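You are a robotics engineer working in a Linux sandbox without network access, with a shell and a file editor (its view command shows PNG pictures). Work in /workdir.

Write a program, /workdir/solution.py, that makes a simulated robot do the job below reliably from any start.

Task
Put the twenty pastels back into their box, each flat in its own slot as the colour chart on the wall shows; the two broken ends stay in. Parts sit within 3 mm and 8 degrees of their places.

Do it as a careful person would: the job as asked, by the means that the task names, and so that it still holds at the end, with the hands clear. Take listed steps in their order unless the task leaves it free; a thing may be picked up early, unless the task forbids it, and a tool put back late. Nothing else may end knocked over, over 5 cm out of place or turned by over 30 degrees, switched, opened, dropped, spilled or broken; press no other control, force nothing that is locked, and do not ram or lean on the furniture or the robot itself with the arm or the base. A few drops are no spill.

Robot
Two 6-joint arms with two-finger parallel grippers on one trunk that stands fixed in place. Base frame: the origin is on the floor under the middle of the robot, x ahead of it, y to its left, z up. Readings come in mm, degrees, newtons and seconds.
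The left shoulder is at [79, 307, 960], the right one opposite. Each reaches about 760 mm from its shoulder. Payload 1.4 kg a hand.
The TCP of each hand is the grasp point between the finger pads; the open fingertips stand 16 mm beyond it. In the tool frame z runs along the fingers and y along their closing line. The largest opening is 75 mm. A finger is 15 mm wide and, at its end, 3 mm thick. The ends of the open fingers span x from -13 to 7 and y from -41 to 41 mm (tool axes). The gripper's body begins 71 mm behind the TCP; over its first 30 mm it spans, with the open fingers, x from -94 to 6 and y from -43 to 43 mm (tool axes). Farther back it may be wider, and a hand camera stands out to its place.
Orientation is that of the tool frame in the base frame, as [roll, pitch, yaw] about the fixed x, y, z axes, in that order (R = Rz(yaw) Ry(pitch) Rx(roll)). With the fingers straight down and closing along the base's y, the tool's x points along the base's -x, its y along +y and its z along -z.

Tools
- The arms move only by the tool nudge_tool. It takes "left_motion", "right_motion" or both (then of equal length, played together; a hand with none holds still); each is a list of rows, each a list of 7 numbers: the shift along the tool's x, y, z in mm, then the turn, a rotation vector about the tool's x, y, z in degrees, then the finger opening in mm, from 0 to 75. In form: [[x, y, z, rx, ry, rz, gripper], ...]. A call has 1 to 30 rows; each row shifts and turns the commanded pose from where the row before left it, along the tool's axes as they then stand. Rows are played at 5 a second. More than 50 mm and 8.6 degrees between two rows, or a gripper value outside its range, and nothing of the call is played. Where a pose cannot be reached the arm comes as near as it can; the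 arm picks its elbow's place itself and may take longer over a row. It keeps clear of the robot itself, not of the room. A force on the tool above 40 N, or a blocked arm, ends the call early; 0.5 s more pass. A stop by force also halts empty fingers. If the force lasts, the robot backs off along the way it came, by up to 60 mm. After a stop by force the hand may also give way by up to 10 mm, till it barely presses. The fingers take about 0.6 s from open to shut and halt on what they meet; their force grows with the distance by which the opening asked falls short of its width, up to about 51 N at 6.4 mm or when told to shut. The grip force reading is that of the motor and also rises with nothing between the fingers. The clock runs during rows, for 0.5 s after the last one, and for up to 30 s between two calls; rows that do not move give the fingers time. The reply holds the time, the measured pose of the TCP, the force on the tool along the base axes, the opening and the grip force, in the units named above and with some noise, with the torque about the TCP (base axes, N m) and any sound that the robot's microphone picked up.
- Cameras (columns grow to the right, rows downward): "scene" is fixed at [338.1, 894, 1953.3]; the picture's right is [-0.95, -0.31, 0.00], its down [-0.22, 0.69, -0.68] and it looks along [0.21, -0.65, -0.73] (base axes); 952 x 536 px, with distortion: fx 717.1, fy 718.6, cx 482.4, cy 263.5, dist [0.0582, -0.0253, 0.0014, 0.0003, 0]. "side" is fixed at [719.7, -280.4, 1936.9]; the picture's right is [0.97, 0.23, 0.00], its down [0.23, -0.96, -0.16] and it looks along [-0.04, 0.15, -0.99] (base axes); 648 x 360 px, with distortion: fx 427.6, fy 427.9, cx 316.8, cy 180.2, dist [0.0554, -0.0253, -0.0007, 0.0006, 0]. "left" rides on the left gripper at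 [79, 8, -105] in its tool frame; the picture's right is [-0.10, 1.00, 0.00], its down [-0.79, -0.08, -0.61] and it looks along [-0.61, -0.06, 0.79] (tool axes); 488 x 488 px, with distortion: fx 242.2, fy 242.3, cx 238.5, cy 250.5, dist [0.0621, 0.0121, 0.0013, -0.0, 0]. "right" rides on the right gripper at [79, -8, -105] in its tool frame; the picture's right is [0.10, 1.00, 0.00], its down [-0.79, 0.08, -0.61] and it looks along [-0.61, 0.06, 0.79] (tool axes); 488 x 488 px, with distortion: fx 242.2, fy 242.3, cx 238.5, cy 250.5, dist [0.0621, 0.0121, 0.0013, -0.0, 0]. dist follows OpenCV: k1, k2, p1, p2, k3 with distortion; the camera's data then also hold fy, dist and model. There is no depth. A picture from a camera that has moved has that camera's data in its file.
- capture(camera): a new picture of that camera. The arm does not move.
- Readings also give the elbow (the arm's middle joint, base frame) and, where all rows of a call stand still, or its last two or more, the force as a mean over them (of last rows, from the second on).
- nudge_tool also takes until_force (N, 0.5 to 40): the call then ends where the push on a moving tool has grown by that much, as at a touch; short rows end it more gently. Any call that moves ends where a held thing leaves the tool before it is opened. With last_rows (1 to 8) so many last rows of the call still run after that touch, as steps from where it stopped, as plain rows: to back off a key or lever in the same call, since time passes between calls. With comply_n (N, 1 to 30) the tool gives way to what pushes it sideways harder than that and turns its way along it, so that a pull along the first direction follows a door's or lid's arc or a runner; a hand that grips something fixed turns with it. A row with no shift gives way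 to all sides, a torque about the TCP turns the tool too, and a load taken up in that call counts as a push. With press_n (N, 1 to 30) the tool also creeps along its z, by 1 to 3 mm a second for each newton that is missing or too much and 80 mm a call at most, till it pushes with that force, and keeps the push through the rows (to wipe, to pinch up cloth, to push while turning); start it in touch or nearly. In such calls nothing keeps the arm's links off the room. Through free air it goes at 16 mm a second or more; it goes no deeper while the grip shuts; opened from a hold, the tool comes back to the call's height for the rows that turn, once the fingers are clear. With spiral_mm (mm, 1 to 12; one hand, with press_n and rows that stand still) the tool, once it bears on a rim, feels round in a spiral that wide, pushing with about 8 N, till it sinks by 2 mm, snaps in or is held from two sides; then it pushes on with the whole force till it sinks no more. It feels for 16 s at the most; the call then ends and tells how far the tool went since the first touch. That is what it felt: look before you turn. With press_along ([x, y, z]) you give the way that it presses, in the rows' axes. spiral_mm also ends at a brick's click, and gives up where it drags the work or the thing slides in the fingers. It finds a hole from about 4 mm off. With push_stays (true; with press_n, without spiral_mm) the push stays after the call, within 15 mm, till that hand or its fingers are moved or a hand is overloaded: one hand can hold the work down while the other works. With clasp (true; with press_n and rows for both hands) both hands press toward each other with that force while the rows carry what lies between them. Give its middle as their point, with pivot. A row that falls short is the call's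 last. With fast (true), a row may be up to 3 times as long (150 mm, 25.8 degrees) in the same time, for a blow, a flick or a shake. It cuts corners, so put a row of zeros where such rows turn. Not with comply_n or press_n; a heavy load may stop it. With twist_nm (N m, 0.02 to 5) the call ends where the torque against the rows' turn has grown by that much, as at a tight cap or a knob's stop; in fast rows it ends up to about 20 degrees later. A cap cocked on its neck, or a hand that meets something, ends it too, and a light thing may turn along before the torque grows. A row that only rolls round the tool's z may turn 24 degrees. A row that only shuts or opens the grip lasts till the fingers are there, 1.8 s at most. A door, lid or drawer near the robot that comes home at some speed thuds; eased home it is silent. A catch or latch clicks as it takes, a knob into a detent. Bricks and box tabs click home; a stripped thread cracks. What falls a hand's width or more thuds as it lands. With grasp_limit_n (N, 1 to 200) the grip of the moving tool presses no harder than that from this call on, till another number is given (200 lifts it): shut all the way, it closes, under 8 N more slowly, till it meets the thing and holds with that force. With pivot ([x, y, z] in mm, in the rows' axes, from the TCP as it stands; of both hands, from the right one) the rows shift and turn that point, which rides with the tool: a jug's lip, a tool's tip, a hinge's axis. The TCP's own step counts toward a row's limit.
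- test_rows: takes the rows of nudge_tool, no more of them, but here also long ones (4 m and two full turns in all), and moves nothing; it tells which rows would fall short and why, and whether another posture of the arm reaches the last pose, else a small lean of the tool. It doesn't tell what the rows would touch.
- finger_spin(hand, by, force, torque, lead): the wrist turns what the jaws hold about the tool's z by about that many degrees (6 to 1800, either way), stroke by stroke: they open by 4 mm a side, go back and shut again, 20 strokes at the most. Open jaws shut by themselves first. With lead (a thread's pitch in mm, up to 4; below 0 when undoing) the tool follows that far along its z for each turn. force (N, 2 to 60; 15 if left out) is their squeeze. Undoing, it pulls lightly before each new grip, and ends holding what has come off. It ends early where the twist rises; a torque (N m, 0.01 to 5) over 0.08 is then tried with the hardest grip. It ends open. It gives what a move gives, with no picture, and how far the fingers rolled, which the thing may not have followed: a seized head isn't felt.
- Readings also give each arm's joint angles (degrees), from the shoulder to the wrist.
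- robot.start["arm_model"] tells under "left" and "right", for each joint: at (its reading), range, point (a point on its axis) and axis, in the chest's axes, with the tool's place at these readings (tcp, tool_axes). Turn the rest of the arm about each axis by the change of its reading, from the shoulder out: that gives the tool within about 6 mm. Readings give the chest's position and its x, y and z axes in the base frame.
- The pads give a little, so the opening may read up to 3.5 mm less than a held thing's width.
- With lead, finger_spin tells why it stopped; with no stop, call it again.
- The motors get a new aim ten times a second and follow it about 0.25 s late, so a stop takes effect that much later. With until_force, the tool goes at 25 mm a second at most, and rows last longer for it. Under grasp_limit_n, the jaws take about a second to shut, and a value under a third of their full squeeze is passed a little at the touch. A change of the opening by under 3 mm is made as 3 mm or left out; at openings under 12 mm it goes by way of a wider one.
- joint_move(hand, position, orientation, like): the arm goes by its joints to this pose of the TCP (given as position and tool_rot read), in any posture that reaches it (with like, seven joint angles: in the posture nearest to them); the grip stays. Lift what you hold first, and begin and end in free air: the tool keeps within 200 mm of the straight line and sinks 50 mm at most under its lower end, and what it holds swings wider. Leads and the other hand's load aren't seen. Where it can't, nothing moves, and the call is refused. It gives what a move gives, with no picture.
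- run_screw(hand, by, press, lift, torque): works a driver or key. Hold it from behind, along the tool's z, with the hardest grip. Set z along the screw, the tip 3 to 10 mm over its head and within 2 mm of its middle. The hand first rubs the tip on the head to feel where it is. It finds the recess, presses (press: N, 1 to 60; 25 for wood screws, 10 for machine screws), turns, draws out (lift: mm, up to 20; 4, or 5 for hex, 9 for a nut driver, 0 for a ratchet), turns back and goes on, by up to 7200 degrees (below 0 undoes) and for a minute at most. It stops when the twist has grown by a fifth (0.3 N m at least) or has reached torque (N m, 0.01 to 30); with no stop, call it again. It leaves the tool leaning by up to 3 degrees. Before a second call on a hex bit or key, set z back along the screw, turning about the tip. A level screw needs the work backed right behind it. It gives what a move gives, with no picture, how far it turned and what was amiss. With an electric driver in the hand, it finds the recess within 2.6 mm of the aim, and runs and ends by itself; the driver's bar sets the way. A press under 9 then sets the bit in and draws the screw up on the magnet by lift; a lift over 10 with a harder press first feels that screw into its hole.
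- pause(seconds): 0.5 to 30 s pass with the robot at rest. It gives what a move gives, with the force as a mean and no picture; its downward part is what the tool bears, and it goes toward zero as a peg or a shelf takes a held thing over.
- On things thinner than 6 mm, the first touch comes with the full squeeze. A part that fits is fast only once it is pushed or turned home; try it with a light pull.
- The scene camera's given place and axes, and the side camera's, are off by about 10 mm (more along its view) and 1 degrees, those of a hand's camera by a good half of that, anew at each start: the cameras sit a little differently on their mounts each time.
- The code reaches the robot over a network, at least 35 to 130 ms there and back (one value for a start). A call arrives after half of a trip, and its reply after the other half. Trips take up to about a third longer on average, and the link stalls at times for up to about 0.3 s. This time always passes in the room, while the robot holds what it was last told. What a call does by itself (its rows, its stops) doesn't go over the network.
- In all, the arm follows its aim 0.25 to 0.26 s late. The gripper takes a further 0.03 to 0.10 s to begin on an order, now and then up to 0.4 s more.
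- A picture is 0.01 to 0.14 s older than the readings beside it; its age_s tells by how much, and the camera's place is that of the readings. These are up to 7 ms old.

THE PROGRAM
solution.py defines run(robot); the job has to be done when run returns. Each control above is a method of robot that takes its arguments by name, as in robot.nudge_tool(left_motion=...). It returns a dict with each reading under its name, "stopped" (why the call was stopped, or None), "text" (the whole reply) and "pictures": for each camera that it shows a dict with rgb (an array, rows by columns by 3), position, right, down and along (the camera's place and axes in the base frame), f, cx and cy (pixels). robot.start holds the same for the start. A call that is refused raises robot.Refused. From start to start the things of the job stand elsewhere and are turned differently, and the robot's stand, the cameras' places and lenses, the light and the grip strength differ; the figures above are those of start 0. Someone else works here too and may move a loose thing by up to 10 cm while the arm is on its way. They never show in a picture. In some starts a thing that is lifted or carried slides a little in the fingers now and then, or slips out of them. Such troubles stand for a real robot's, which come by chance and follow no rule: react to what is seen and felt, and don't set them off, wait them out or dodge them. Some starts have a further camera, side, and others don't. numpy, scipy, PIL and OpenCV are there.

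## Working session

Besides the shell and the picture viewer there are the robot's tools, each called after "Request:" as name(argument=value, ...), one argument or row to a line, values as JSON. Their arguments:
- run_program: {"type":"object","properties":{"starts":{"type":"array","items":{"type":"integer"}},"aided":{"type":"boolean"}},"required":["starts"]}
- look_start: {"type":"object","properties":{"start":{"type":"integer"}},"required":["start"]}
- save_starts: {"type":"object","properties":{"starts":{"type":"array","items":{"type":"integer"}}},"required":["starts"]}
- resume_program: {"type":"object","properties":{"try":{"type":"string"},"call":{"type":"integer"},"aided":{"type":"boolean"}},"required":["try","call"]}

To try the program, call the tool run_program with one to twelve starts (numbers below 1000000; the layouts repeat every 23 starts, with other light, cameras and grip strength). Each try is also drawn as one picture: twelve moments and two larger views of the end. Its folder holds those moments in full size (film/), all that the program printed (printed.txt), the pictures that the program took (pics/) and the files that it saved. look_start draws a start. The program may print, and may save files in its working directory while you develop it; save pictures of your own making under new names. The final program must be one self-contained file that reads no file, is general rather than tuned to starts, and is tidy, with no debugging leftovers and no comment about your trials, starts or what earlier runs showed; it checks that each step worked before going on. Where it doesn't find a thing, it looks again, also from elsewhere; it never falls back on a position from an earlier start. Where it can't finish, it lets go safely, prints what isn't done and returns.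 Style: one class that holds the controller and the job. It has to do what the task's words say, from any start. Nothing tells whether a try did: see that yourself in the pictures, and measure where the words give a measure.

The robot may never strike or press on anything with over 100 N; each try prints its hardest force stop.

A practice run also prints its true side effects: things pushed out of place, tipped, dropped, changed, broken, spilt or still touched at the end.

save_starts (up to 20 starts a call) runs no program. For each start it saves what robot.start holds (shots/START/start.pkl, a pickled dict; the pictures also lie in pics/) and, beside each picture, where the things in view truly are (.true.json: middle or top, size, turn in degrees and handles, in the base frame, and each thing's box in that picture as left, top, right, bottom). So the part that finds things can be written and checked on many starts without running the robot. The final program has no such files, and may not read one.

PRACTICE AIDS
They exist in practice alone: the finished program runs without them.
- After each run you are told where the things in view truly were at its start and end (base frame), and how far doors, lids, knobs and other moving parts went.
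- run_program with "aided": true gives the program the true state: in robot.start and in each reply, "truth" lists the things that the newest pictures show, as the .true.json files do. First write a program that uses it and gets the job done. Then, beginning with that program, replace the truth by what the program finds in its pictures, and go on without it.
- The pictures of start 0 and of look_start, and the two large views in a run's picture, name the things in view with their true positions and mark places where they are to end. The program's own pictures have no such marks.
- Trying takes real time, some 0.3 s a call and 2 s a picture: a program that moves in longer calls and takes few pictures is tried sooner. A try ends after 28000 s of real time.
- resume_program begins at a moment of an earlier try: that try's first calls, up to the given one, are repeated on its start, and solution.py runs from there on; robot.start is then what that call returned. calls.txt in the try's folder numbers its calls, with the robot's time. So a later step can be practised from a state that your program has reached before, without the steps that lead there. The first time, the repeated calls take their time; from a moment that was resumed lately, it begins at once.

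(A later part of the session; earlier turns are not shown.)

View /workdir/v/a.png

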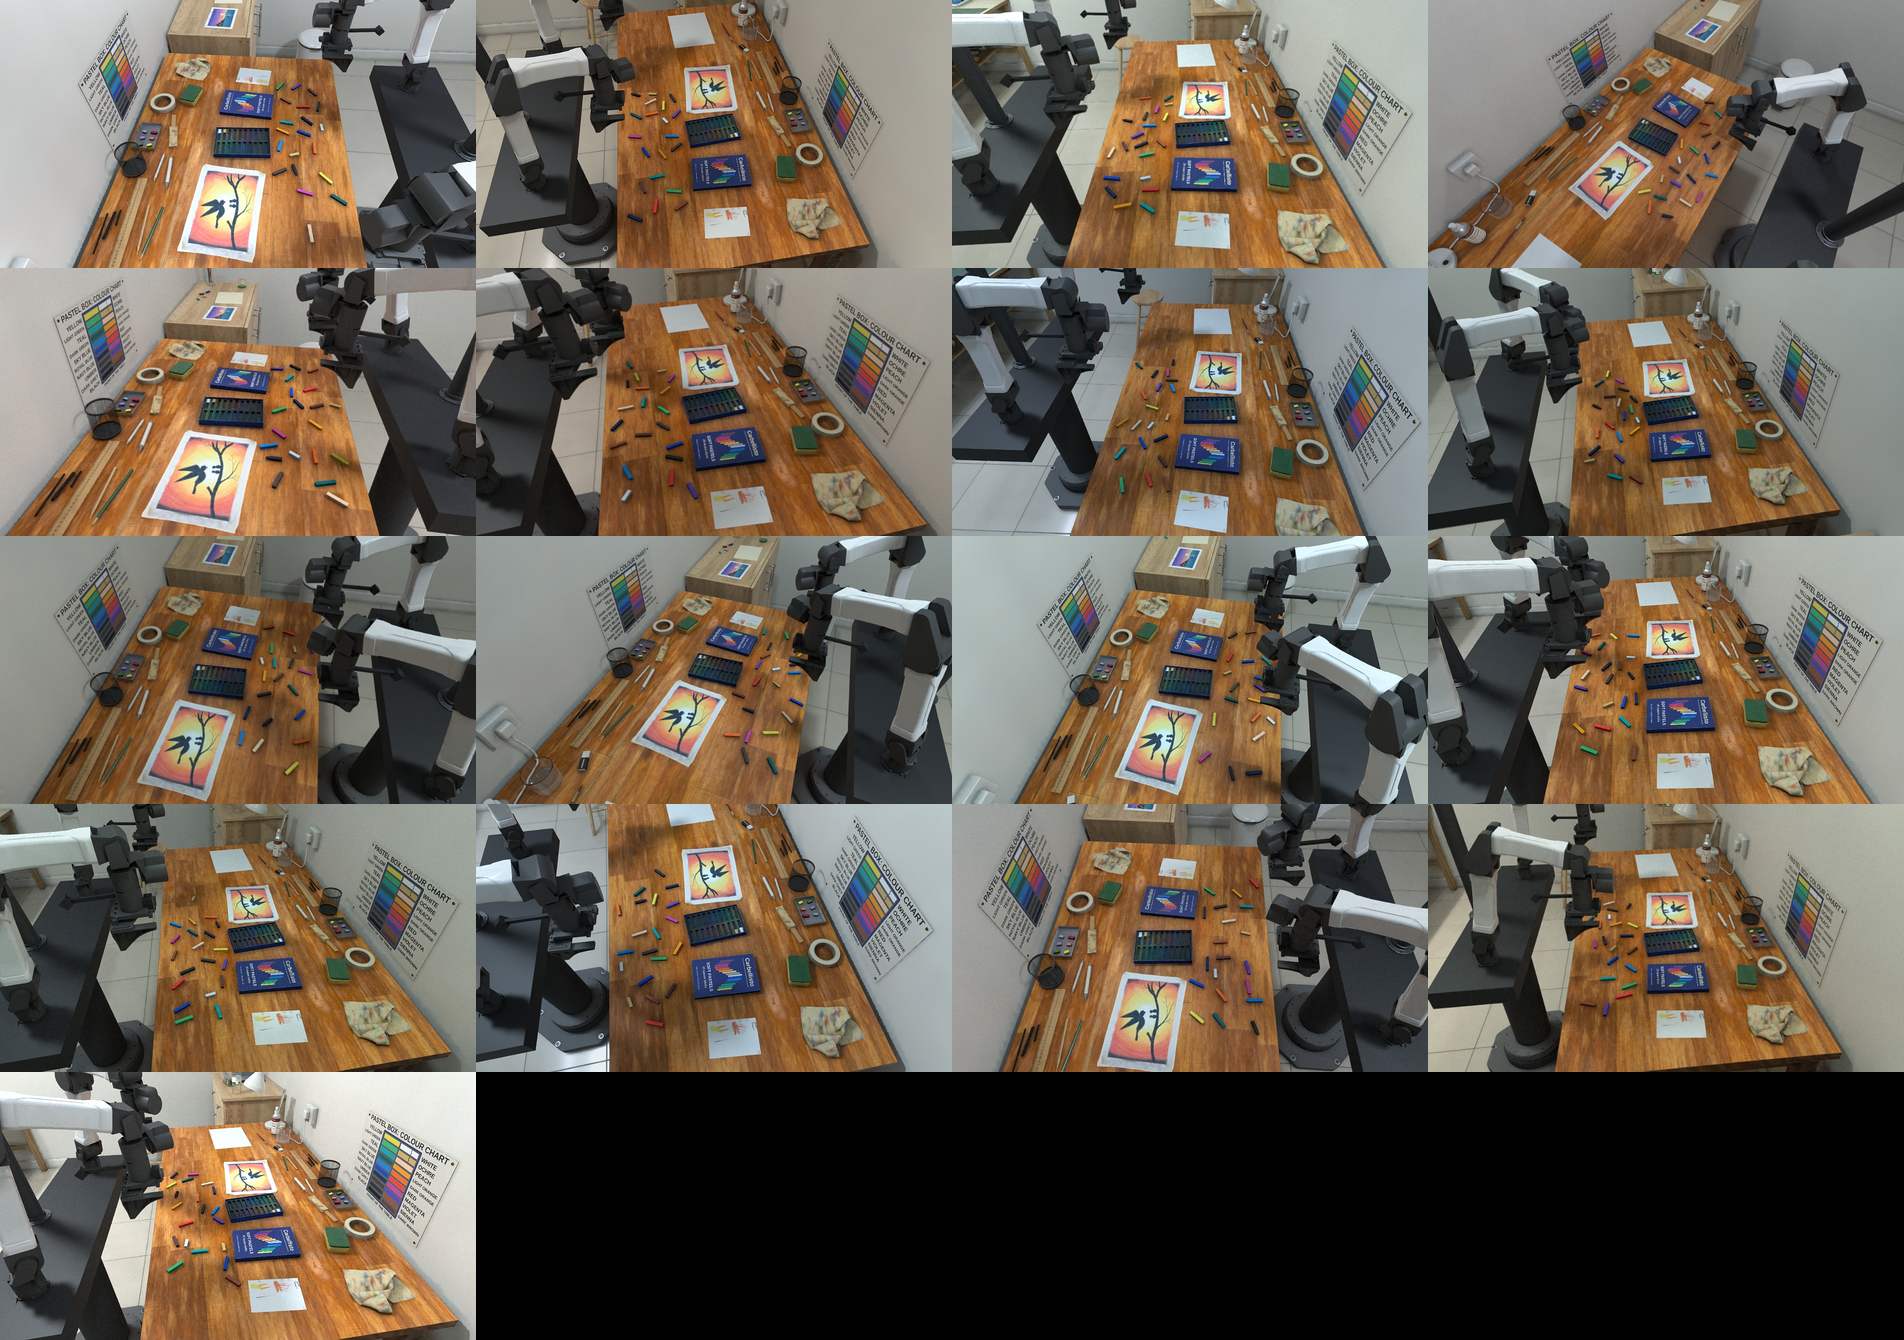

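```bash
cd /workdir; cat > kin.py <<'E'
import numpy as np, pickle, cv2
from scipy.spatial.transform import Rotation as Rot
def rv(v): return cv2.Rodrigues(np.asarray(v,float))[0]
def lg(R): return Rot.from_matrix(R).as_rotvec()
def T_(R,p):
    T=np.eye(4); T[:3,:3]=R; T[:3,3]=p; return T
J=[0,1,3,4,5,6]
class Arm:
    def __init__(s,start,h):
        m=start['arm_model'][h]
        C=np.array(start['chest axes']).T; c=np.array(start['chest position'])
        s.at=np.radians(m['at'])[J]; s.rng=np.radians(m['range'])[J]
        s.pt=np.array(m['point'])[J]@C.T+c; a=np.array(m['axis'])[J]@C.T; s.ax=a/np.linalg.norm(a,axis=1)[:,None]
        R=Rot.from_matrix(C@np.array(m['tool_axes']).T).as_matrix()
        s.T0=T_(R,C@np.array(m['tcp'])+c)
    def fk(s,q,full=False):
        T=np.eye(4); P=[];A=[]
        for i in range(6):
            P.append(T[:3,:3]@s.pt[i]+T[:3,3]); A.append(T[:3,:3]@s.ax[i])
            R=rv(s.ax[i]*(q[i]-s.at[i])); T=T@T_(R,s.pt[i]-R@s.pt[i])
        T=T@s.T0
        return (T,np.array(P),np.array(A)) if full else T
    def ik(s,G,q=None,n=60):
        q=s.at.copy() if q is None else q.copy()
        for _ in range(n):
            T,P,A=s.fk(q,True)
            e=np.r_[G[:3,3]-T[:3,3],200*lg(G[:3,:3]@T[:3,:3].T)]
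            if np.linalg.norm(e)<0.05: break
            Jm=np.vstack([np.cross(A,T[:3,3]-P).T,200*A.T])
            d=Jm.T@np.linalg.solve(Jm@Jm.T+25*np.eye(6),e)
            q=np.clip(q+d*min(1,0.4/np.abs(d).max()),s.rng[:,0],s.rng[:,1])
        return q,np.linalg.norm(e)
DOWN=np.diag([-1.,1,-1])
def pose(p,yaw,lean,roll=0):
    return T_(rv([0,0,np.radians(yaw)])@rv([0,-np.radians(lean),0])@rv([np.radians(roll),0,0])@DOWN,p)
def Kd(c): return np.array([[c['f'],0,c['cx']],[0,c.get('fy',c['f']),c['cy']],[0,0,1.]]),np.array(c.get('dist',np.zeros(5)),float)
def camT(c): return T_(Rot.from_matrix(np.array([c['right'],c['down'],c['along']]).T).as_matrix(),np.array(c['position']))
def ground(c,uv,z,T=None):
    K,d=Kd(c); T=camT(c) if T is None else T
    n=cv2.undistortPoints(np.array(uv,float).reshape(-1,1,2),K,d).reshape(-1,2)
    r=np.c_[n,np.ones(len(n))]@T[:3,:3].T
    return T[:3,3]+r*((z-T[2,3])/r[:,2])[:,None]
def proj(c,P,T=None):
    K,d=Kd(c); T=camT(c) if T is None else T
    Q=(np.array(P,float).reshape(-1,3)-T[:3,3])@T[:3,:3]
    return cv2.projectPoints(Q,np.zeros(3),np.zeros(3),K,d)[0].reshape(-1,2)
def ortho(c,x0,x1,y0,y1,z,res,T=None,img=None):
    xs=np.arange(x1,x0,-res); ys=np.arange(y1,y0,-res)
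    X,Y=np.meshgrid(xs,ys,indexing='ij')
    uv=proj(c,np.c_[X.ravel(),Y.ravel(),np.full(X.size,z)],T).reshape(*X.shape,2).astype(np.float32)
    return cv2.remap(c['rgb'] if img is None else img,uv[...,0],uv[...,1],cv2.INTER_CUBIC)
def load(s): return pickle.load(open(f'/workdir/shots/{s}/start.pkl','rb'))
E
cat > t1.py <<'E'
from kin import *
from PIL import Image
st=load(0); A=Arm(st,'right')
print(ground(st['pictures']['scene'],[[396,259],[483,275],[470,316],[376,301]],778))
for p in [(620,-100),(700,-100),(780,-100),(780,-50),(600,88),(450,-100),(350,-300),(300,-280)]:
    print(p,[ (l,int(np.degrees(A.ik(pose([*p,772],0,l))[0][2]))) for l in range(0,90,10) if A.ik(pose([*p,772],0,l))[1]<1])
ims=[]
for s in range(23):
    c=load(s)['pictures']['scene']
    im=ortho(c,250,900,-520,420,770,2.0)
    for x in range(300,900,100): cv2.line(im,(0,(900-x)//2),(8,(900-x)//2),(0,255,0))
    for x in (600,700,800): cv2.line(im,(0,(900-x)//2),(470,(900-x)//2),(0,255,0))
    cv2.line(im,(210,0),(210,330),(0,255,0))
    ims.append(im)
ims.append(ims[0]*0)
Image.fromarray(np.vstack([np.hstack(ims[i:i+4]) for i in range(0,24,4)])).save('v/a.png')
E
python3 t1.py
```

```text
[[ 865.32114339 -110.17511082  778.        ]
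 [ 663.24321131 -123.74934639  778.        ]
 [ 653.82909127   -4.7148514   778.        ]
 [ 858.44068532   17.56024572  778.        ]]
(620, -100) [(30, 43), (40, 66), (50, 81), (60, 92), (70, 98), (80, 101)]
(700, -100) [(50, 41), (60, 60), (70, 71), (80, 75)]
(780, -100) [(80, 18)]
(780, -50) []
(600, 88) [(60, 48), (70, 60), (80, 65)]
(450, -100) [(0, 67), (10, 83), (20, 97), (30, 108), (40, 119), (50, 127), (60, 134), (70, 138)]
(350, -300) [(0, 117), (10, 128), (20, 139), (30, 150), (40, 159), (50, 168)]
(300, -280) [(0, 130), (10, 141), (20, 151), (30, 161), (40, 170)]
```

View /workdir/v/a.png

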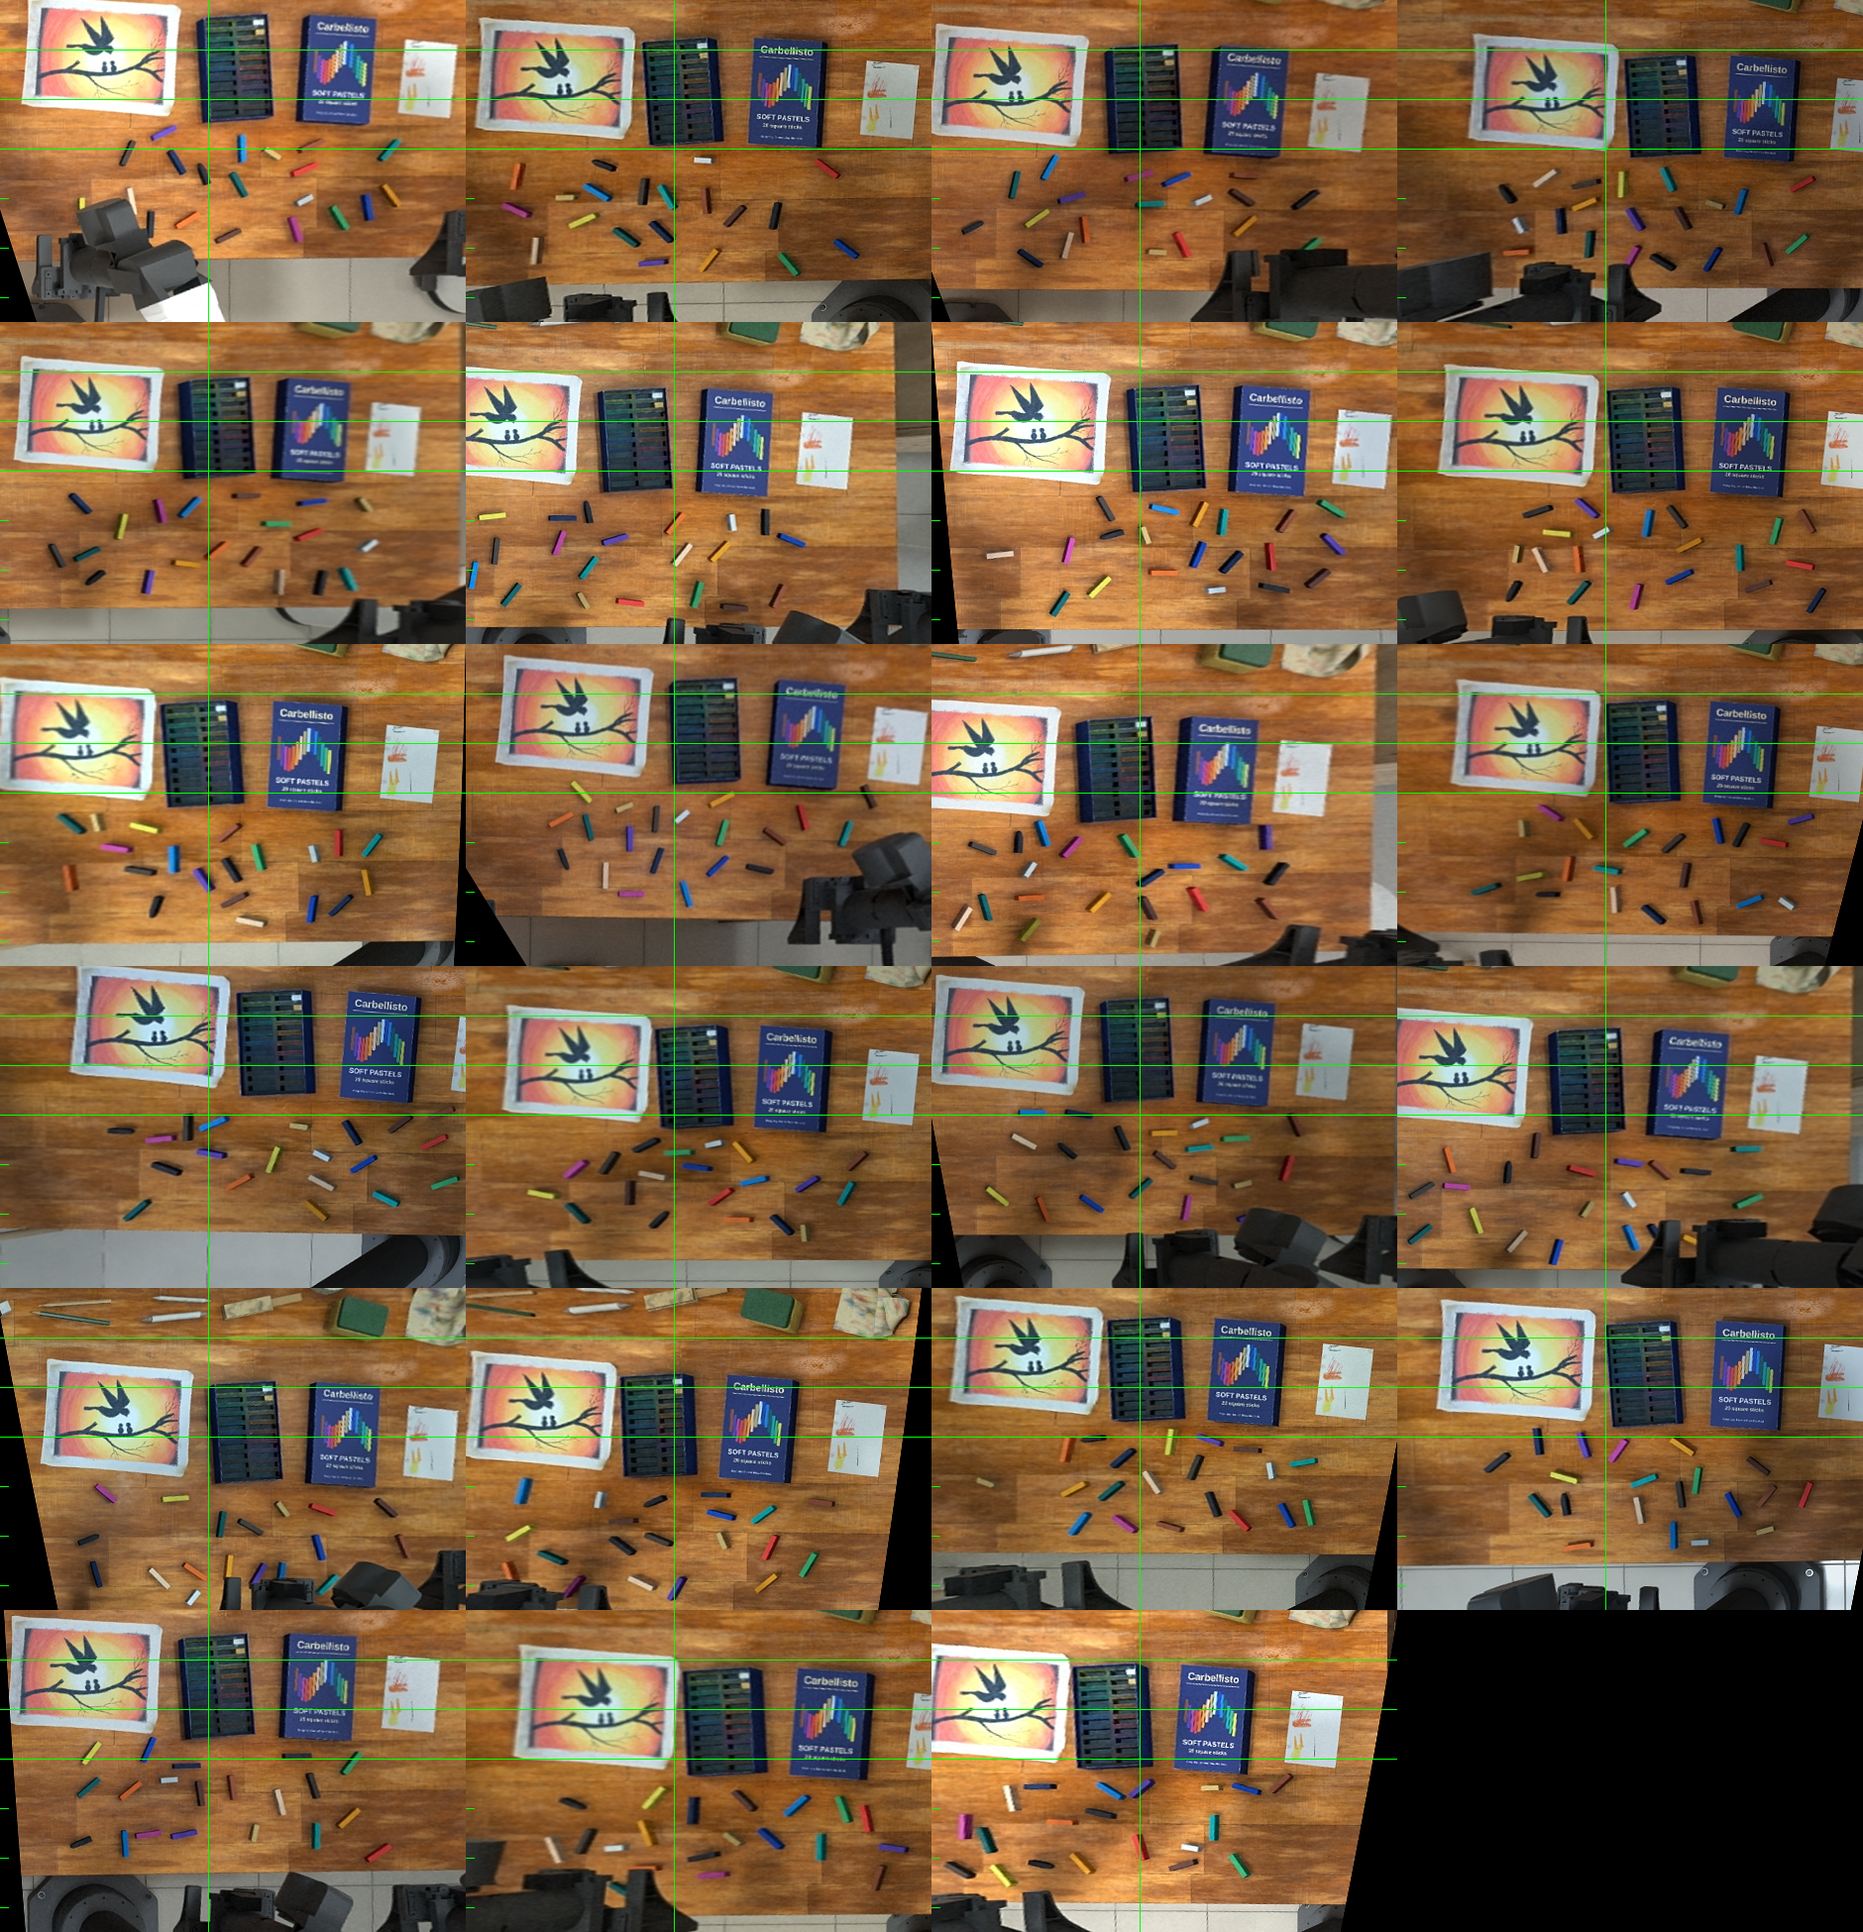

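```bash
cd /workdir; cat > exp_base.py <<'E'

class X:
    def __init__(s,robot):
        s.r=robot; s.st=robot.start; s.last=robot.start; s.log=[('start',{},robot.start)]
        s.arm={h:Arm(s.st,h) for h in ('left','right')}
        s.C={h:s.meas(h) for h in s.arm}; s.g={h:75 for h in s.arm}
    def meas(s,h,r=None):
        r=r or s.last
        return T_(Rot.from_euler('xyz',r[h+'_tool_rot'],degrees=True).as_matrix(),r[h+'_position'])
    def call(s,name,**k):
        r=getattr(s.r,name)(**k); s.log.append((name,dict(k,C={h:c.copy() for h,c in s.C.items()}),r))
        if 'left_position' in r: s.last=r
        return r
    def go(s,h,G,g=None,step=30,rstep=6,hold=0,**k):
        g=s.g[h] if g is None else g; s.g[h]=g
        C=s.C[h]; d=G[:3,3]-C[:3,3]; w=lg(C[:3,:3].T@G[:3,:3])
        n=int(max(1,np.ceil(np.linalg.norm(d)/step),np.ceil(np.degrees(np.linalg.norm(w))/rstep)))
        rows=[[*map(float,(C[:3,:3]@rv(w*i/n)).T@d/n),*map(float,np.degrees(w/n)),g] for i in range(n)]+[[0,0,0,0,0,0,g]]*hold
        s.C[h]=G.copy()
        for i in range(0,len(rows),30): r=s.call('nudge_tool',**{h+'_motion':rows[i:i+30]},**k)
        M=s.meas(h)
        print(len(s.log)-1,h,'t',r['time_s'],'cmd',G[:3,3].round(1),'err',(M[:3,3]-G[:3,3]).round(1),np.degrees(lg(M[:3,:3]@G[:3,:3].T)).round(1),'F',r[h+'_wrist_force'],'w',r[h+'_gripper_width'],r[h+'_gripper_force'],r['stopped'],list(r.get('pictures',{})))
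        return r
    def cap(s,c): return s.call('capture',camera=c)
    def save(s): pickle.dump(s.log,open('log.pkl','wb'))
E
cat > e1.py <<'E'

def run(robot):
    x=X(robot)
    try:
        x.go('right',pose([300,-330,970],0,0))
        h='left'
        r=x.go(h,pose([400,200,950],0,10)); print(r['text']); print(list(r))
        r=x.cap(h); print(r['text'],list(r))
        for i in range(3): x.go(h,x.C[h])
        for p,yaw,lean in [((450,100,920),0,15),((480,50,880),0,20),((520,50,850),0,30),((560,50,840),0,40),((560,50,810),0,40),((620,50,820),0,55),((540,60,830),-30,30),((530,90,830),-70,20),((480,50,880),0,20)]:
            x.go(h,pose(p,yaw,lean),hold=2); x.cap(h)
        for g in (60,45,30,15,0,75):
            x.go(h,x.C[h],g,hold=4); x.cap(h)
        x.cap('scene')
        print(robot.test_rows(left_motion=[[0,0,400,0,0,0,75]])['text'])
    finally: x.save()
E
cat kin.py exp_base.py e1.py > solution.py
```

```text
(no output)
```

Request:
run_program(
  starts=[17],
  aided=true,
)

```text
start 17: the program ran to its end; ended at 35 s after 38 calls; force stops 0; side effects: none; picture: runs/003_start17/film.png
truly, at the start (base frame, mm): black pastel middle [475.0, 64.0, 765.0], turned 114.0 degrees; dark grey pastel middle [384.0, 128.0, 765.0], turned 55.0 degrees; umber pastel middle [397.0, 53.0, 765.0], turned 69.0 degrees; navy blue pastel middle [490.0, -64.0, 765.0], turned 89.0 degrees; royal blue pastel middle [449.0, -76.0, 765.0], turned -103.0 degrees; sky blue pastel middle [494.0, 336.0, 765.0], turned 166.0 degrees; dark green pastel middle [357.0, 273.0, 765.0], turned -112.0 degrees; teal pastel middle [451.0, -164.0, 765.0], turned -54.0 degrees; light green pastel middle [350.0, -259.0, 765.0], turned -31.0 degrees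; yellow pastel middle [408.0, 340.0, 765.0], turned 120.0 degrees; dark brown pastel middle [434.0, 127.0, 765.0], turned -87.0 degrees; sienna pastel middle [477.0, -282.0, 765.0], turned -97.0 degrees; violet pastel middle [298.0, 13.0, 765.0], turned -29.0 degrees; magenta pastel middle [299.0, 227.0, 765.0], turned -39.0 degrees; red pastel middle [385.0, -179.0, 765.0], turned 155.0 degrees; dark orange pastel middle [322.0, 358.0, 765.0], turned -158.0 degrees
truly, at the end (base frame, mm): black pastel middle [475.0, 64.0, 765.0], turned 114.0 degrees; dark grey pastel middle [384.0, 128.0, 765.0], turned 55.0 degrees; umber pastel middle [397.0, 53.0, 765.0], turned 69.0 degrees; navy blue pastel middle [490.0, -64.0, 765.0], turned 89.0 degrees; royal blue pastel middle [449.0, -76.0, 765.0], turned -103.0 degrees; sky blue pastel middle [494.0, 336.0, 765.0], turned 166.0 degrees; dark green pastel middle [357.0, 273.0, 765.0], turned -112.0 degrees; teal pastel middle [451.0, -164.0, 765.0], turned -54.0 degrees; light green pastel middle [350.0, -259.0, 765.0], turned -31.0 degrees; yellow pastel middle [408.0, 340.0, 765.0], turned 120.0 degrees; dark brown pastel middle [434.0, 127.0, 765.0], turned -87.0 degrees; sienna pastel middle [477.0, -282.0, 765.0], turned -97.0 degrees; violet pastel middle [298.0, 13.0, 765.0], turned -29.0 degrees; magenta pastel middle [299.0, 227.0, 765.0], turned -39.0 degrees; red pastel middle [385.0, -179.0, 765.0], turned 155.0 degrees; dark orange pastel middle [322.0, 358.0, 765.0], turned -158.0 degrees
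ight_position', 'right_tool_rot', 'right_wrist_force', 'right_torque', 'right_gripper_width', 'right_gripper_force', 'right_joint angles', 'right_elbow', "left joints allow a turn about the tool's z of", 'chest position', 'chest axes', 'truth', 'pictures']
taken ['stopped', 'text', 'taken', 'truth', 'pictures']
4 left t 4.2 cmd [400. 200. 950.] err [-1.8 -3.9 -3.4] [-0.1  0.8  0.6] F [4.9, -2.2, 2.0] w 74.9 0.1 None []
5 left t 4.9 cmd [400. 200. 950.] err [-1.8 -3.8 -3.5] [-0.1  0.8  0.6] F [4.8, -2.3, 2.3] w 74.9 0.2 None []
6 left t 5.7 cmd [400. 200. 950.] err [-1.9 -3.8 -3.5] [-0.1  0.8  0.6] F [4.1, -1.5, 1.6] w 74.9 0.0 None []
7 left t 7.4 cmd [450. 100. 920.] err [-4.8  3.5  3.3] [ 0.1  0.8 -0.8] F [-7.9, 4.1, -2.8] w 74.9 0.1 None []
9 left t 9.0 cmd [480.  50. 880.] err [-5.6  6.9  4.1] [ 0.1  0.9 -0.6] F [-6.6, 5.1, -1.1] w 74.9 0.0 None []
11 left t 10.4 cmd [520.  50. 850.] err [-2.5 -1.1 11.4] [-1.2 -0.   0.4] F [-0.4, 0.9, 1.2] w 74.9 0.0 None []
13 left t 11.8 cmd [560.  50. 840.] err [-0.1 -4.9 13.5] [-1.1 -0.3 -0.2] F [1.1, -1.9, 0.6] w 74.9 0.1 None []
15 left t 13.1 cmd [560.  50. 810.] err [-0.2 -5.   9.2] [-0.8 -0.  -0.1] F [-0.5, -0.4, 1.7] w 74.9 0.1 None []
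17 left t 14.7 cmd [620.  50. 820.] err [-4.  -5.6  7.6] [-0.6  0.5 -0.4] F [-4.5, 2.4, 2.4] w 74.9 0.0 None []
19 left t 17.1 cmd [540.  60. 830.] err [ -4.4  -0.3 -16.9] [0.8 1.4 0.4] F [-1.8, -0.1, -2.9] w 74.9 0.1 None []
21 left t 19.5 cmd [530.  90. 830.] err [-0.7 -1.4  6.7] [ 0.1 -0.8  0.7] F [-11.3, 3.2, -0.4] w 74.9 0.1 None []
23 left t 22.9 cmd [480.  50. 880.] err [ -1.8   3.9 -17.1] [ 0.6  1.6 -0.6] F [1.0, -0.7, -2.4] w 74.9 0.0 None []
25 left t 24.7 cmd [480.  50. 880.] err [ -2.7   3.8 -16.9] [ 0.6  1.7 -0.4] F [0.0, 1.5, -1.9] w 60.2 0.1 None []
27 left t 26.5 cmd [480.  50. 880.] err [ -2.8   3.7 -16.6] [ 0.6  1.6 -0.3] F [4.5, -1.3, -1.0] w 45.1 0.0 None []
29 left t 28.3 cmd [480.  50. 880.] err [ -2.9   4.  -16.4] [ 0.6  1.8 -0.3] F [0.3, 1.2, -3.5] w 30.1 0.2 None []
31 left t 30.1 cmd [480.  50. 880.] err [ -2.9   3.8 -16.1] [ 0.6  1.7 -0.3] F [1.6, -0.4, -2.6] w 15.0 0.0 None []
33 left t 31.9 cmd [480.  50. 880.] err [ -3.    3.7 -15.9] [ 0.6  1.7 -0.2] F [5.8, -2.0, -2.1] w 0.0 40.7 None []
35 left t 34.4 cmd [480.  50. 880.] err [ -2.7   4.4 -16.3] [ 0.6  1.8 -0.2] F [-0.7, 0.3, 0.2] w 74.9 0.2 None []
left hand would fall short: row 1 (row 1: the arm is stretched; short by 131.0 mm and 0.0 degrees; no clear posture reaches the last pose from here)
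```

```bash
cd /workdir; ls -R runs/003_start17 | head -80; head -40 runs/003_start17/printed.txt; cat runs/003_start17/calls.txt | head; python3 -c "
from PIL import Image
import glob
f=sorted(glob.glob('runs/003_start17/pics/*left.png'))
f=f[-15:]
M=Image.new('RGB',(488*4,488*3))
for i,g in enumerate(f[:10]+f[11:12]+f[13:14]): M.paste(Image.open(g),((i%4)*488,(i//4)*488))
M.save('v/a.png')"
```

```text
runs/003_start17:
calls.txt
film
film.png
log.pkl
pics
printed.txt
solution.py

runs/003_start17/film:
00_0s.png
01_6s.png
02_6s.png
03_12s.png
04_17s.png
05_23s.png
06_23s.png
07_28s.png
08_34s.png
09_34s.png
10_34s.png
11_35s.png

runs/003_start17/pics:
000_left.json
000_left.png
000_right.json
000_right.png
000_scene.json
000_scene.png
000_side.json
000_side.png
003_left.json
003_left.png
009_left.json
009_left.png
011_left.json
011_left.png
013_left.json
013_left.png
016_left.json
016_left.png
018_left.json
018_left.png
020_left.json
020_left.png
023_left.json
023_left.png
025_left.json
025_left.png
028_left.json
028_left.png
030_left.json
030_left.png
032_left.json
032_left.png
035_left.json
035_left.png
037_left.json
037_left.png
039_left.json
039_left.png
042_left.json
042_left.png
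043_scene.json
043_scene.png
1 right t 1.8 cmd [ 300. -330.  970.] err [-0.3  2.9  3.7] [ 0.   0.2 -1.8] F [3.2, -0.2, 2.3] w 74.9 0.1 None []
2 left t 3.3 cmd [400. 200. 950.] err [-6.1 -4.5 -3.3] [-0.1  1.7  1.4] F [4.1, -1.8, 1.8] w 74.9 0.2 None []
time_s: 3.3
left_position: [393.9, 195.5, 946.7]
left_tool_rot: [-179.9, 8.3, -178.6]
left_wrist_force: [4.1, -1.8, 1.8]
left_torque: [-0.08, 0.09, 0.05]
left_gripper_width: 74.9
left_gripper_force: 0.2
left_joint angles: [16.4, 19.2, 0.0, 88.8, 64.1, 92.5, 17.6]
left_elbow: [162.0, 270.0, 1209.1]
right_position: [300.0, -329.2, 973.3]
right_tool_rot: [180.0, -0.1, 179.3]
right_wrist_force: [1.4, 0.0, 2.3]
right_torque: [0.01, 0.05, -0.07]
right_gripper_width: 74.9
right_gripper_force: 0.0
right_joint angles: [-6.0, 3.0, 0.0, 103.1, 74.0, 90.0, -5.3]
right_elbow: [94.0, -303.1, 1223.9]
left joints allow a turn about the tool's z of: [140.0, -100.0]
chest position: [-0.1, 0.0, 960.2]
chest axes: [[1.0, 0.0, 0.0], [0.0, 1.0, 0.0], [0.0, 0.0, 1.0]]
['stopped', 'text', 'time_s', 'left_position', 'left_tool_rot', 'left_wrist_force', 'left_torque', 'left_gripper_width', 'left_gripper_force', 'left_joint angles', 'left_elbow', 'right_position', 'right_tool_rot', 'right_wrist_force', 'right_torque', 'right_gripper_width', 'right_gripper_force', 'right_joint angles', 'right_elbow', "left joints allow a turn about the tool's z of", 'chest position', 'chest axes', 'truth', 'pictures']
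taken ['stopped', 'text', 'taken', 'truth', 'pictures']
4 left t 4.2 cmd [400. 200. 950.] err [-1.8 -3.9 -3.4] [-0.1  0.8  0.6] F [4.9, -2.2, 2.0] w 74.9 0.1 None []
5 left t 4.9 cmd [400. 200. 950.] err [-1.8 -3.8 -3.5] [-0.1  0.8  0.6] F [4.8, -2.3, 2.3] w 74.9 0.2 None []
6 left t 5.7 cmd [400. 200. 950.] err [-1.9 -3.8 -3.5] [-0.1  0.8  0.6] F [4.1, -1.5, 1.6] w 74.9 0.0 None []
7 left t 7.4 cmd [450. 100. 920.] err [-4.8  3.5  3.3] [ 0.1  0.8 -0.8] F [-7.9, 4.1, -2.8] w 74.9 0.1 None []
9 left t 9.0 cmd [480.  50. 880.] err [-5.6  6.9  4.1] [ 0.1  0.9 -0.6] F [-6.6, 5.1, -1.1] w 74.9 0.0 None []
11 left t 10.4 cmd [520.  50. 850.] err [-2.5 -1.1 11.4] [-1.2 -0.   0.4] F [-0.4, 0.9, 1.2] w 74.9 0.0 None []
13 left t 11.8 cmd [560.  50. 840.] err [-0.1 -4.9 13.5] [-1.1 -0.3 -0.2] F [1.1, -1.9, 0.6] w 74.9 0.1 None []
15 left t 13.1 cmd [560.  50. 810.] err [-0.2 -5.   9.2] [-0.8 -0.  -0.1] F [-0.5, -0.4, 1.7] w 74.9 0.1 None []
17 left t 14.7 cmd [620.  50. 820.] err [-4.  -5.6  7.6] [-0.6  0.5 -0.4] F [-4.5, 2.4, 2.4] w 74.9 0.0 None []
19 left t 17.1 cmd [540.  60. 830.] err [ -4.4  -0.3 -16.9] [0.8 1.4 0.4] F [-1.8, -0.1, -2.9] w 74.9 0.1 None []
21 left t 19.5 cmd [530.  90. 830.] err [-0.7 -1.4  6.7] [ 0.1 -0.8  0.7] F [-11.3, 3.2, -0.4] w 74.9 0.1 None []
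23 left t 22.9 cmd [480.  50. 880.] err [ -1.8   3.9 -17.1] [ 0.6  1.6 -0.6] F [1.0, -0.7, -2.4] w 74.9 0.0 None []
25 left t 24.7 cmd [480.  50. 880.] err [ -2.7   3.8 -16.9] [ 0.6  1.7 -0.4] F [0.0, 1.5, -1.9] w 60.2 0.1 None []
27 left t 26.5 cmd [480.  50. 880.] err [ -2.8   3.7 -16.6] [ 0.6  1.6 -0.3] F [4.5, -1.3, -1.0] w 45.1 0.0 None []
29 left t 28.3 cmd [480.  50. 880.] err [ -2.9   4.  -16.4] [ 0.6  1.8 -0.3] F [0.3, 1.2, -3.5] w 30.1 0.2 None []
31 left t 30.1 cmd [480.  50. 880.] err [ -2.9   3.8 -16.1] [ 0.6  1.7 -0.3] F [1.6, -0.4, -2.6] w 15.0 0.0 None []
1 1.8 s nudge_tool
2 3.3 s nudge_tool
3 3.4 s capture
4 4.2 s nudge_tool
5 4.9 s nudge_tool
6 5.7 s nudge_tool
7 7.4 s nudge_tool
8 7.5 s capture
9 9.0 s nudge_tool
10 9.1 s capture
```

View /workdir/v/a.png

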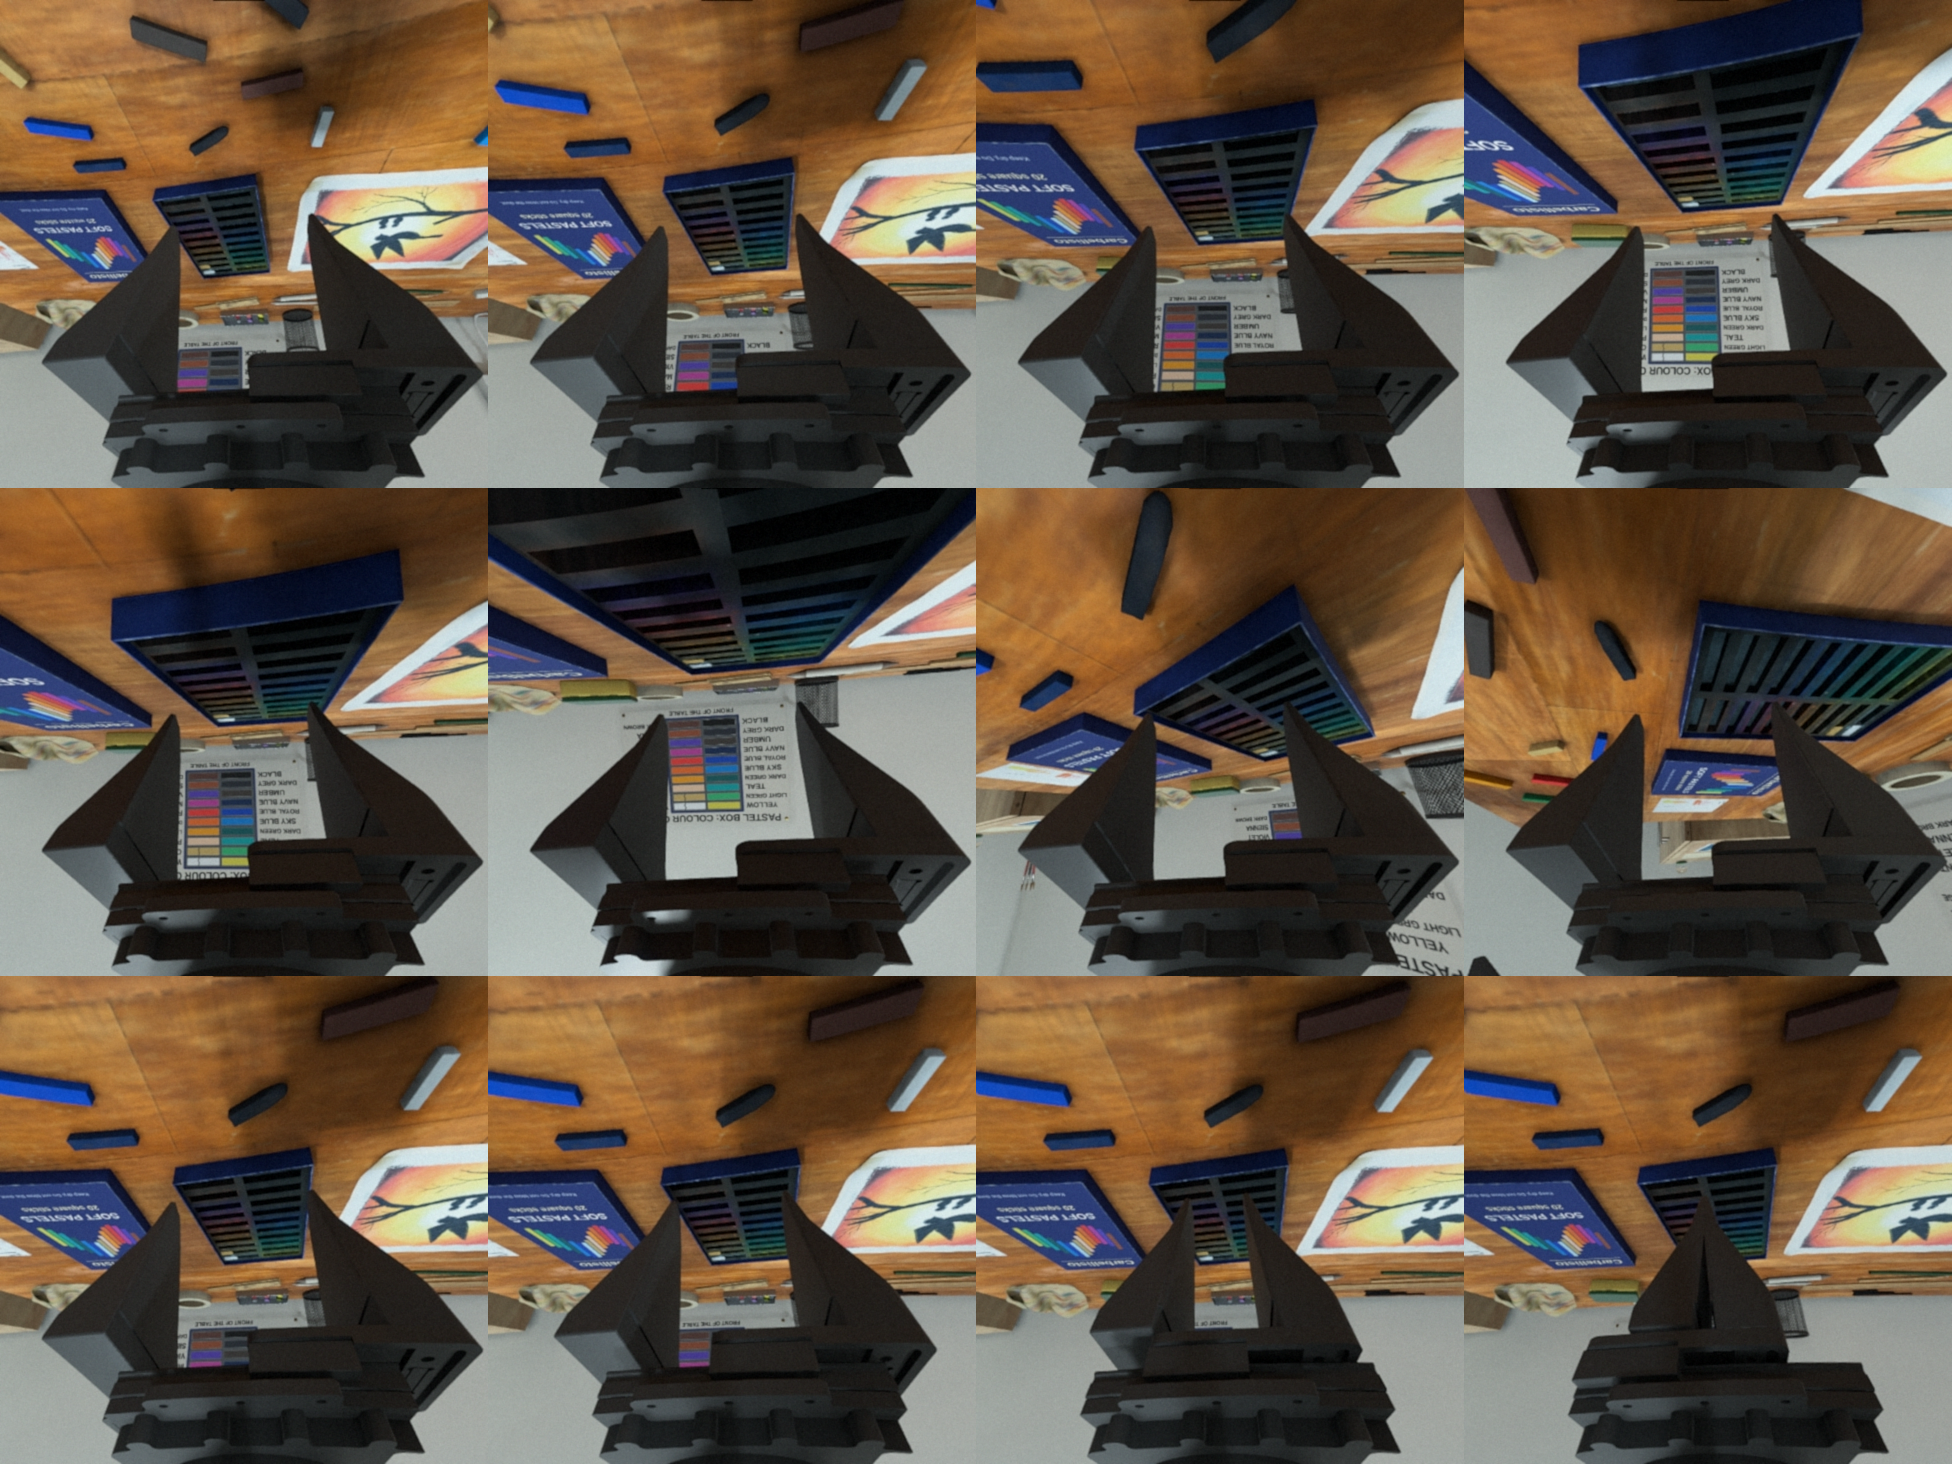

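```bash
cd /workdir; cat > t2.py <<'E'
from kin import *
from PIL import Image
np.set_printoptions(suppress=True,linewidth=200,precision=2)
L=pickle.load(open('runs/003_start17/log.pkl','rb'))
st=L[0][2]; h='left'; A=Arm(st,h)
qp=None
for n,k,r in L:
    if n=='nudge_tool' and 'left_motion' in k:
        q=np.radians(r[h+'_joint angles'])[J]
        M=T_(Rot.from_euler('xyz',r[h+'_tool_rot'],degrees=True).as_matrix(),r[h+'_position'])
        qm,_=A.ik(M,q); qc,e=A.ik(k['C'][h],q)
        print(np.degrees(qm),'ik-read',np.degrees(qm-q),'lag',np.degrees(qm-qc), 'move',None if qp is None else np.sign(np.round(np.degrees(qc-qp),1)).astype(int))
        qp=qc
    if n=='capture' and 'left' in r['pictures']:
        c=r['pictures']['left']; X=np.linalg.inv(M)@camT(c)
print(X, r.keys())
P=[r['pictures']['left']['rgb'] for n,k,r in L if n=='capture' and 'left' in r['pictures']]
g=lambda a:(255*(a/255.)**0.55).astype(np.uint8)
a=Image.fromarray(g(P[8])).crop((190,80,488,280)).resize((1490,1000),Image.BICUBIC)
b=Image.fromarray(g(P[4])).crop((100,0,420,230)).resize((1280,920),Image.BICUBIC)
M=Image.new('RGB',(1490,1920)); M.paste(a,(0,0)); M.paste(b,(0,1000)); M.save('v/a.png')
E
python3 t2.py
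```

```text
[16.34 19.16 88.85 64.05 92.43 17.59] ik-read [-0.06 -0.04  0.05 -0.05 -0.07 -0.01] lag [ 0.6   0.55  0.06  1.09 -0.27  2.05] move None
[16.23 19.23 88.75 63.18 92.56 16.64] ik-read [ 0.03  0.03 -0.05 -0.02  0.06  0.04] lag [ 0.49  0.62 -0.04  0.21 -0.14  1.11] move [0 0 0 0 0 0]
[16.21 19.23 88.78 63.16 92.56 16.63] ik-read [ 0.01  0.03 -0.02  0.06  0.06  0.03] lag [ 0.47  0.61 -0.01  0.19 -0.15  1.09] move [0 0 0 0 0 0]
[16.22 19.2  88.81 63.15 92.56 16.63] ik-read [0.02 0.1  0.01 0.05 0.06 0.03] lag [ 0.47  0.59  0.02  0.18 -0.15  1.09] move [0 0 0 0 0 0]
[26.94 33.59 73.04 60.62 96.3  25.46] ik-read [-0.06 -0.01  0.14 -0.08  0.   -0.04] lag [-0.23 -0.74  0.38  1.02 -0.49 -0.92] move [ 1  1 -1 -1  1  1]
[31.19 42.37 67.92 53.17 99.68 29.21] ik-read [-0.01  0.07  0.02 -0.03 -0.02  0.01] lag [-0.51 -1.54  1.6   0.6  -0.68 -0.94] move [ 1  1 -1 -1  1  1]
[ 30.99  43.7   73.26  36.29 104.19  28.35] ik-read [-0.01  0.    0.06 -0.01  0.09  0.05] lag [-0.06 -1.59  0.2   0.96 -0.77  0.79] move [-1  1  1 -1  1 -1]
[ 30.55  46.01  75.14  22.27 108.32  24.72] ik-read [-0.05  0.11 -0.06  0.07  0.02  0.02] lag [ 0.21 -1.14 -0.95  1.43 -0.64  0.56] move [-1  1  1 -1  1 -1]
[ 30.61  49.2   77.45  17.2  108.47  24.76] ik-read [ 0.01  0.1  -0.05  0.   -0.03  0.06] lag [ 0.27 -0.68 -0.96  1.4  -0.49  0.59] move [ 0  1  1 -1  0  0]
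[ 29.57  52.82  77.58  -1.28 113.05  18.45] ik-read [-0.03  0.02  0.08 -0.08 -0.05 -0.05] lag [ 0.48 -1.1  -0.15  1.66 -0.44  0.73] move [-1  1 -1 -1  1 -1]
[26.56 49.42 74.4  27.81 88.57 -2.66] ik-read [-0.04  0.12 -0.1   0.01 -0.03 -0.06] lag [ 0.33  1.81  0.22 -0.45  0.44  0.59] move [-1 -1 -1  1 -1 -1]
[ 23.11  53.92  58.09  53.2   76.07 -44.51] ik-read [ 0.01  0.02 -0.11  0.1  -0.03 -0.01] lag [ 0.32 -1.35  1.05 -0.61  0.6   0.9 ] move [-1  1 -1  1 -1 -1]
[31.28 45.36 67.51 51.44 99.74 29.25] ik-read [-0.02  0.16 -0.19  0.04 -0.06 -0.05] lag [-0.42  1.45  1.18 -1.13 -0.62 -0.9 ] move [ 1 -1  1 -1  1  1]
[31.33 45.27 67.59 51.57 99.76 29.51] ik-read [ 0.03 -0.03 -0.01 -0.03 -0.04  0.01] lag [-0.37  1.37  1.27 -1.   -0.6  -0.64] move [0 0 0 0 0 0]
[31.37 45.17 67.72 51.48 99.85 29.63] ik-read [ 0.07 -0.03  0.02 -0.02  0.05  0.03] lag [-0.34  1.26  1.4  -1.09 -0.51 -0.52] move [0 0 0 0 0 0]
[31.31 45.28 67.45 51.8  99.73 29.6 ] ik-read [ 0.01  0.08 -0.05  0.   -0.07 -0.  ] lag [-0.4   1.38  1.13 -0.77 -0.63 -0.55] move [0 0 0 0 0 0]
[31.34 45.2  67.53 51.72 99.79 29.62] ik-read [-0.06  0.    0.03  0.02 -0.01  0.02] lag [-0.36  1.3   1.21 -0.85 -0.57 -0.53] move [0 0 0 0 0 0]
[31.36 45.19 67.5  51.78 99.83 29.74] ik-read [-0.04  0.09 -0.1   0.08  0.03  0.04] lag [-0.34  1.29  1.17 -0.79 -0.54 -0.41] move [0 0 0 0 0 0]
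[31.25 45.27 67.44 51.83 99.75 29.64] ik-read [-0.05  0.07 -0.06  0.03 -0.05 -0.06] lag [-0.45  1.37  1.12 -0.74 -0.62 -0.51] move [0 0 0 0 0 0]
[[  -0.1    -0.79   -0.61   78.87]
 [   1.     -0.08   -0.06    8.55]
 [  -0.     -0.61    0.79 -104.69]
 [   0.      0.      0.      1.  ]] dict_keys(['stopped', 'text', 'taken', 'truth', 'pictures'])
```

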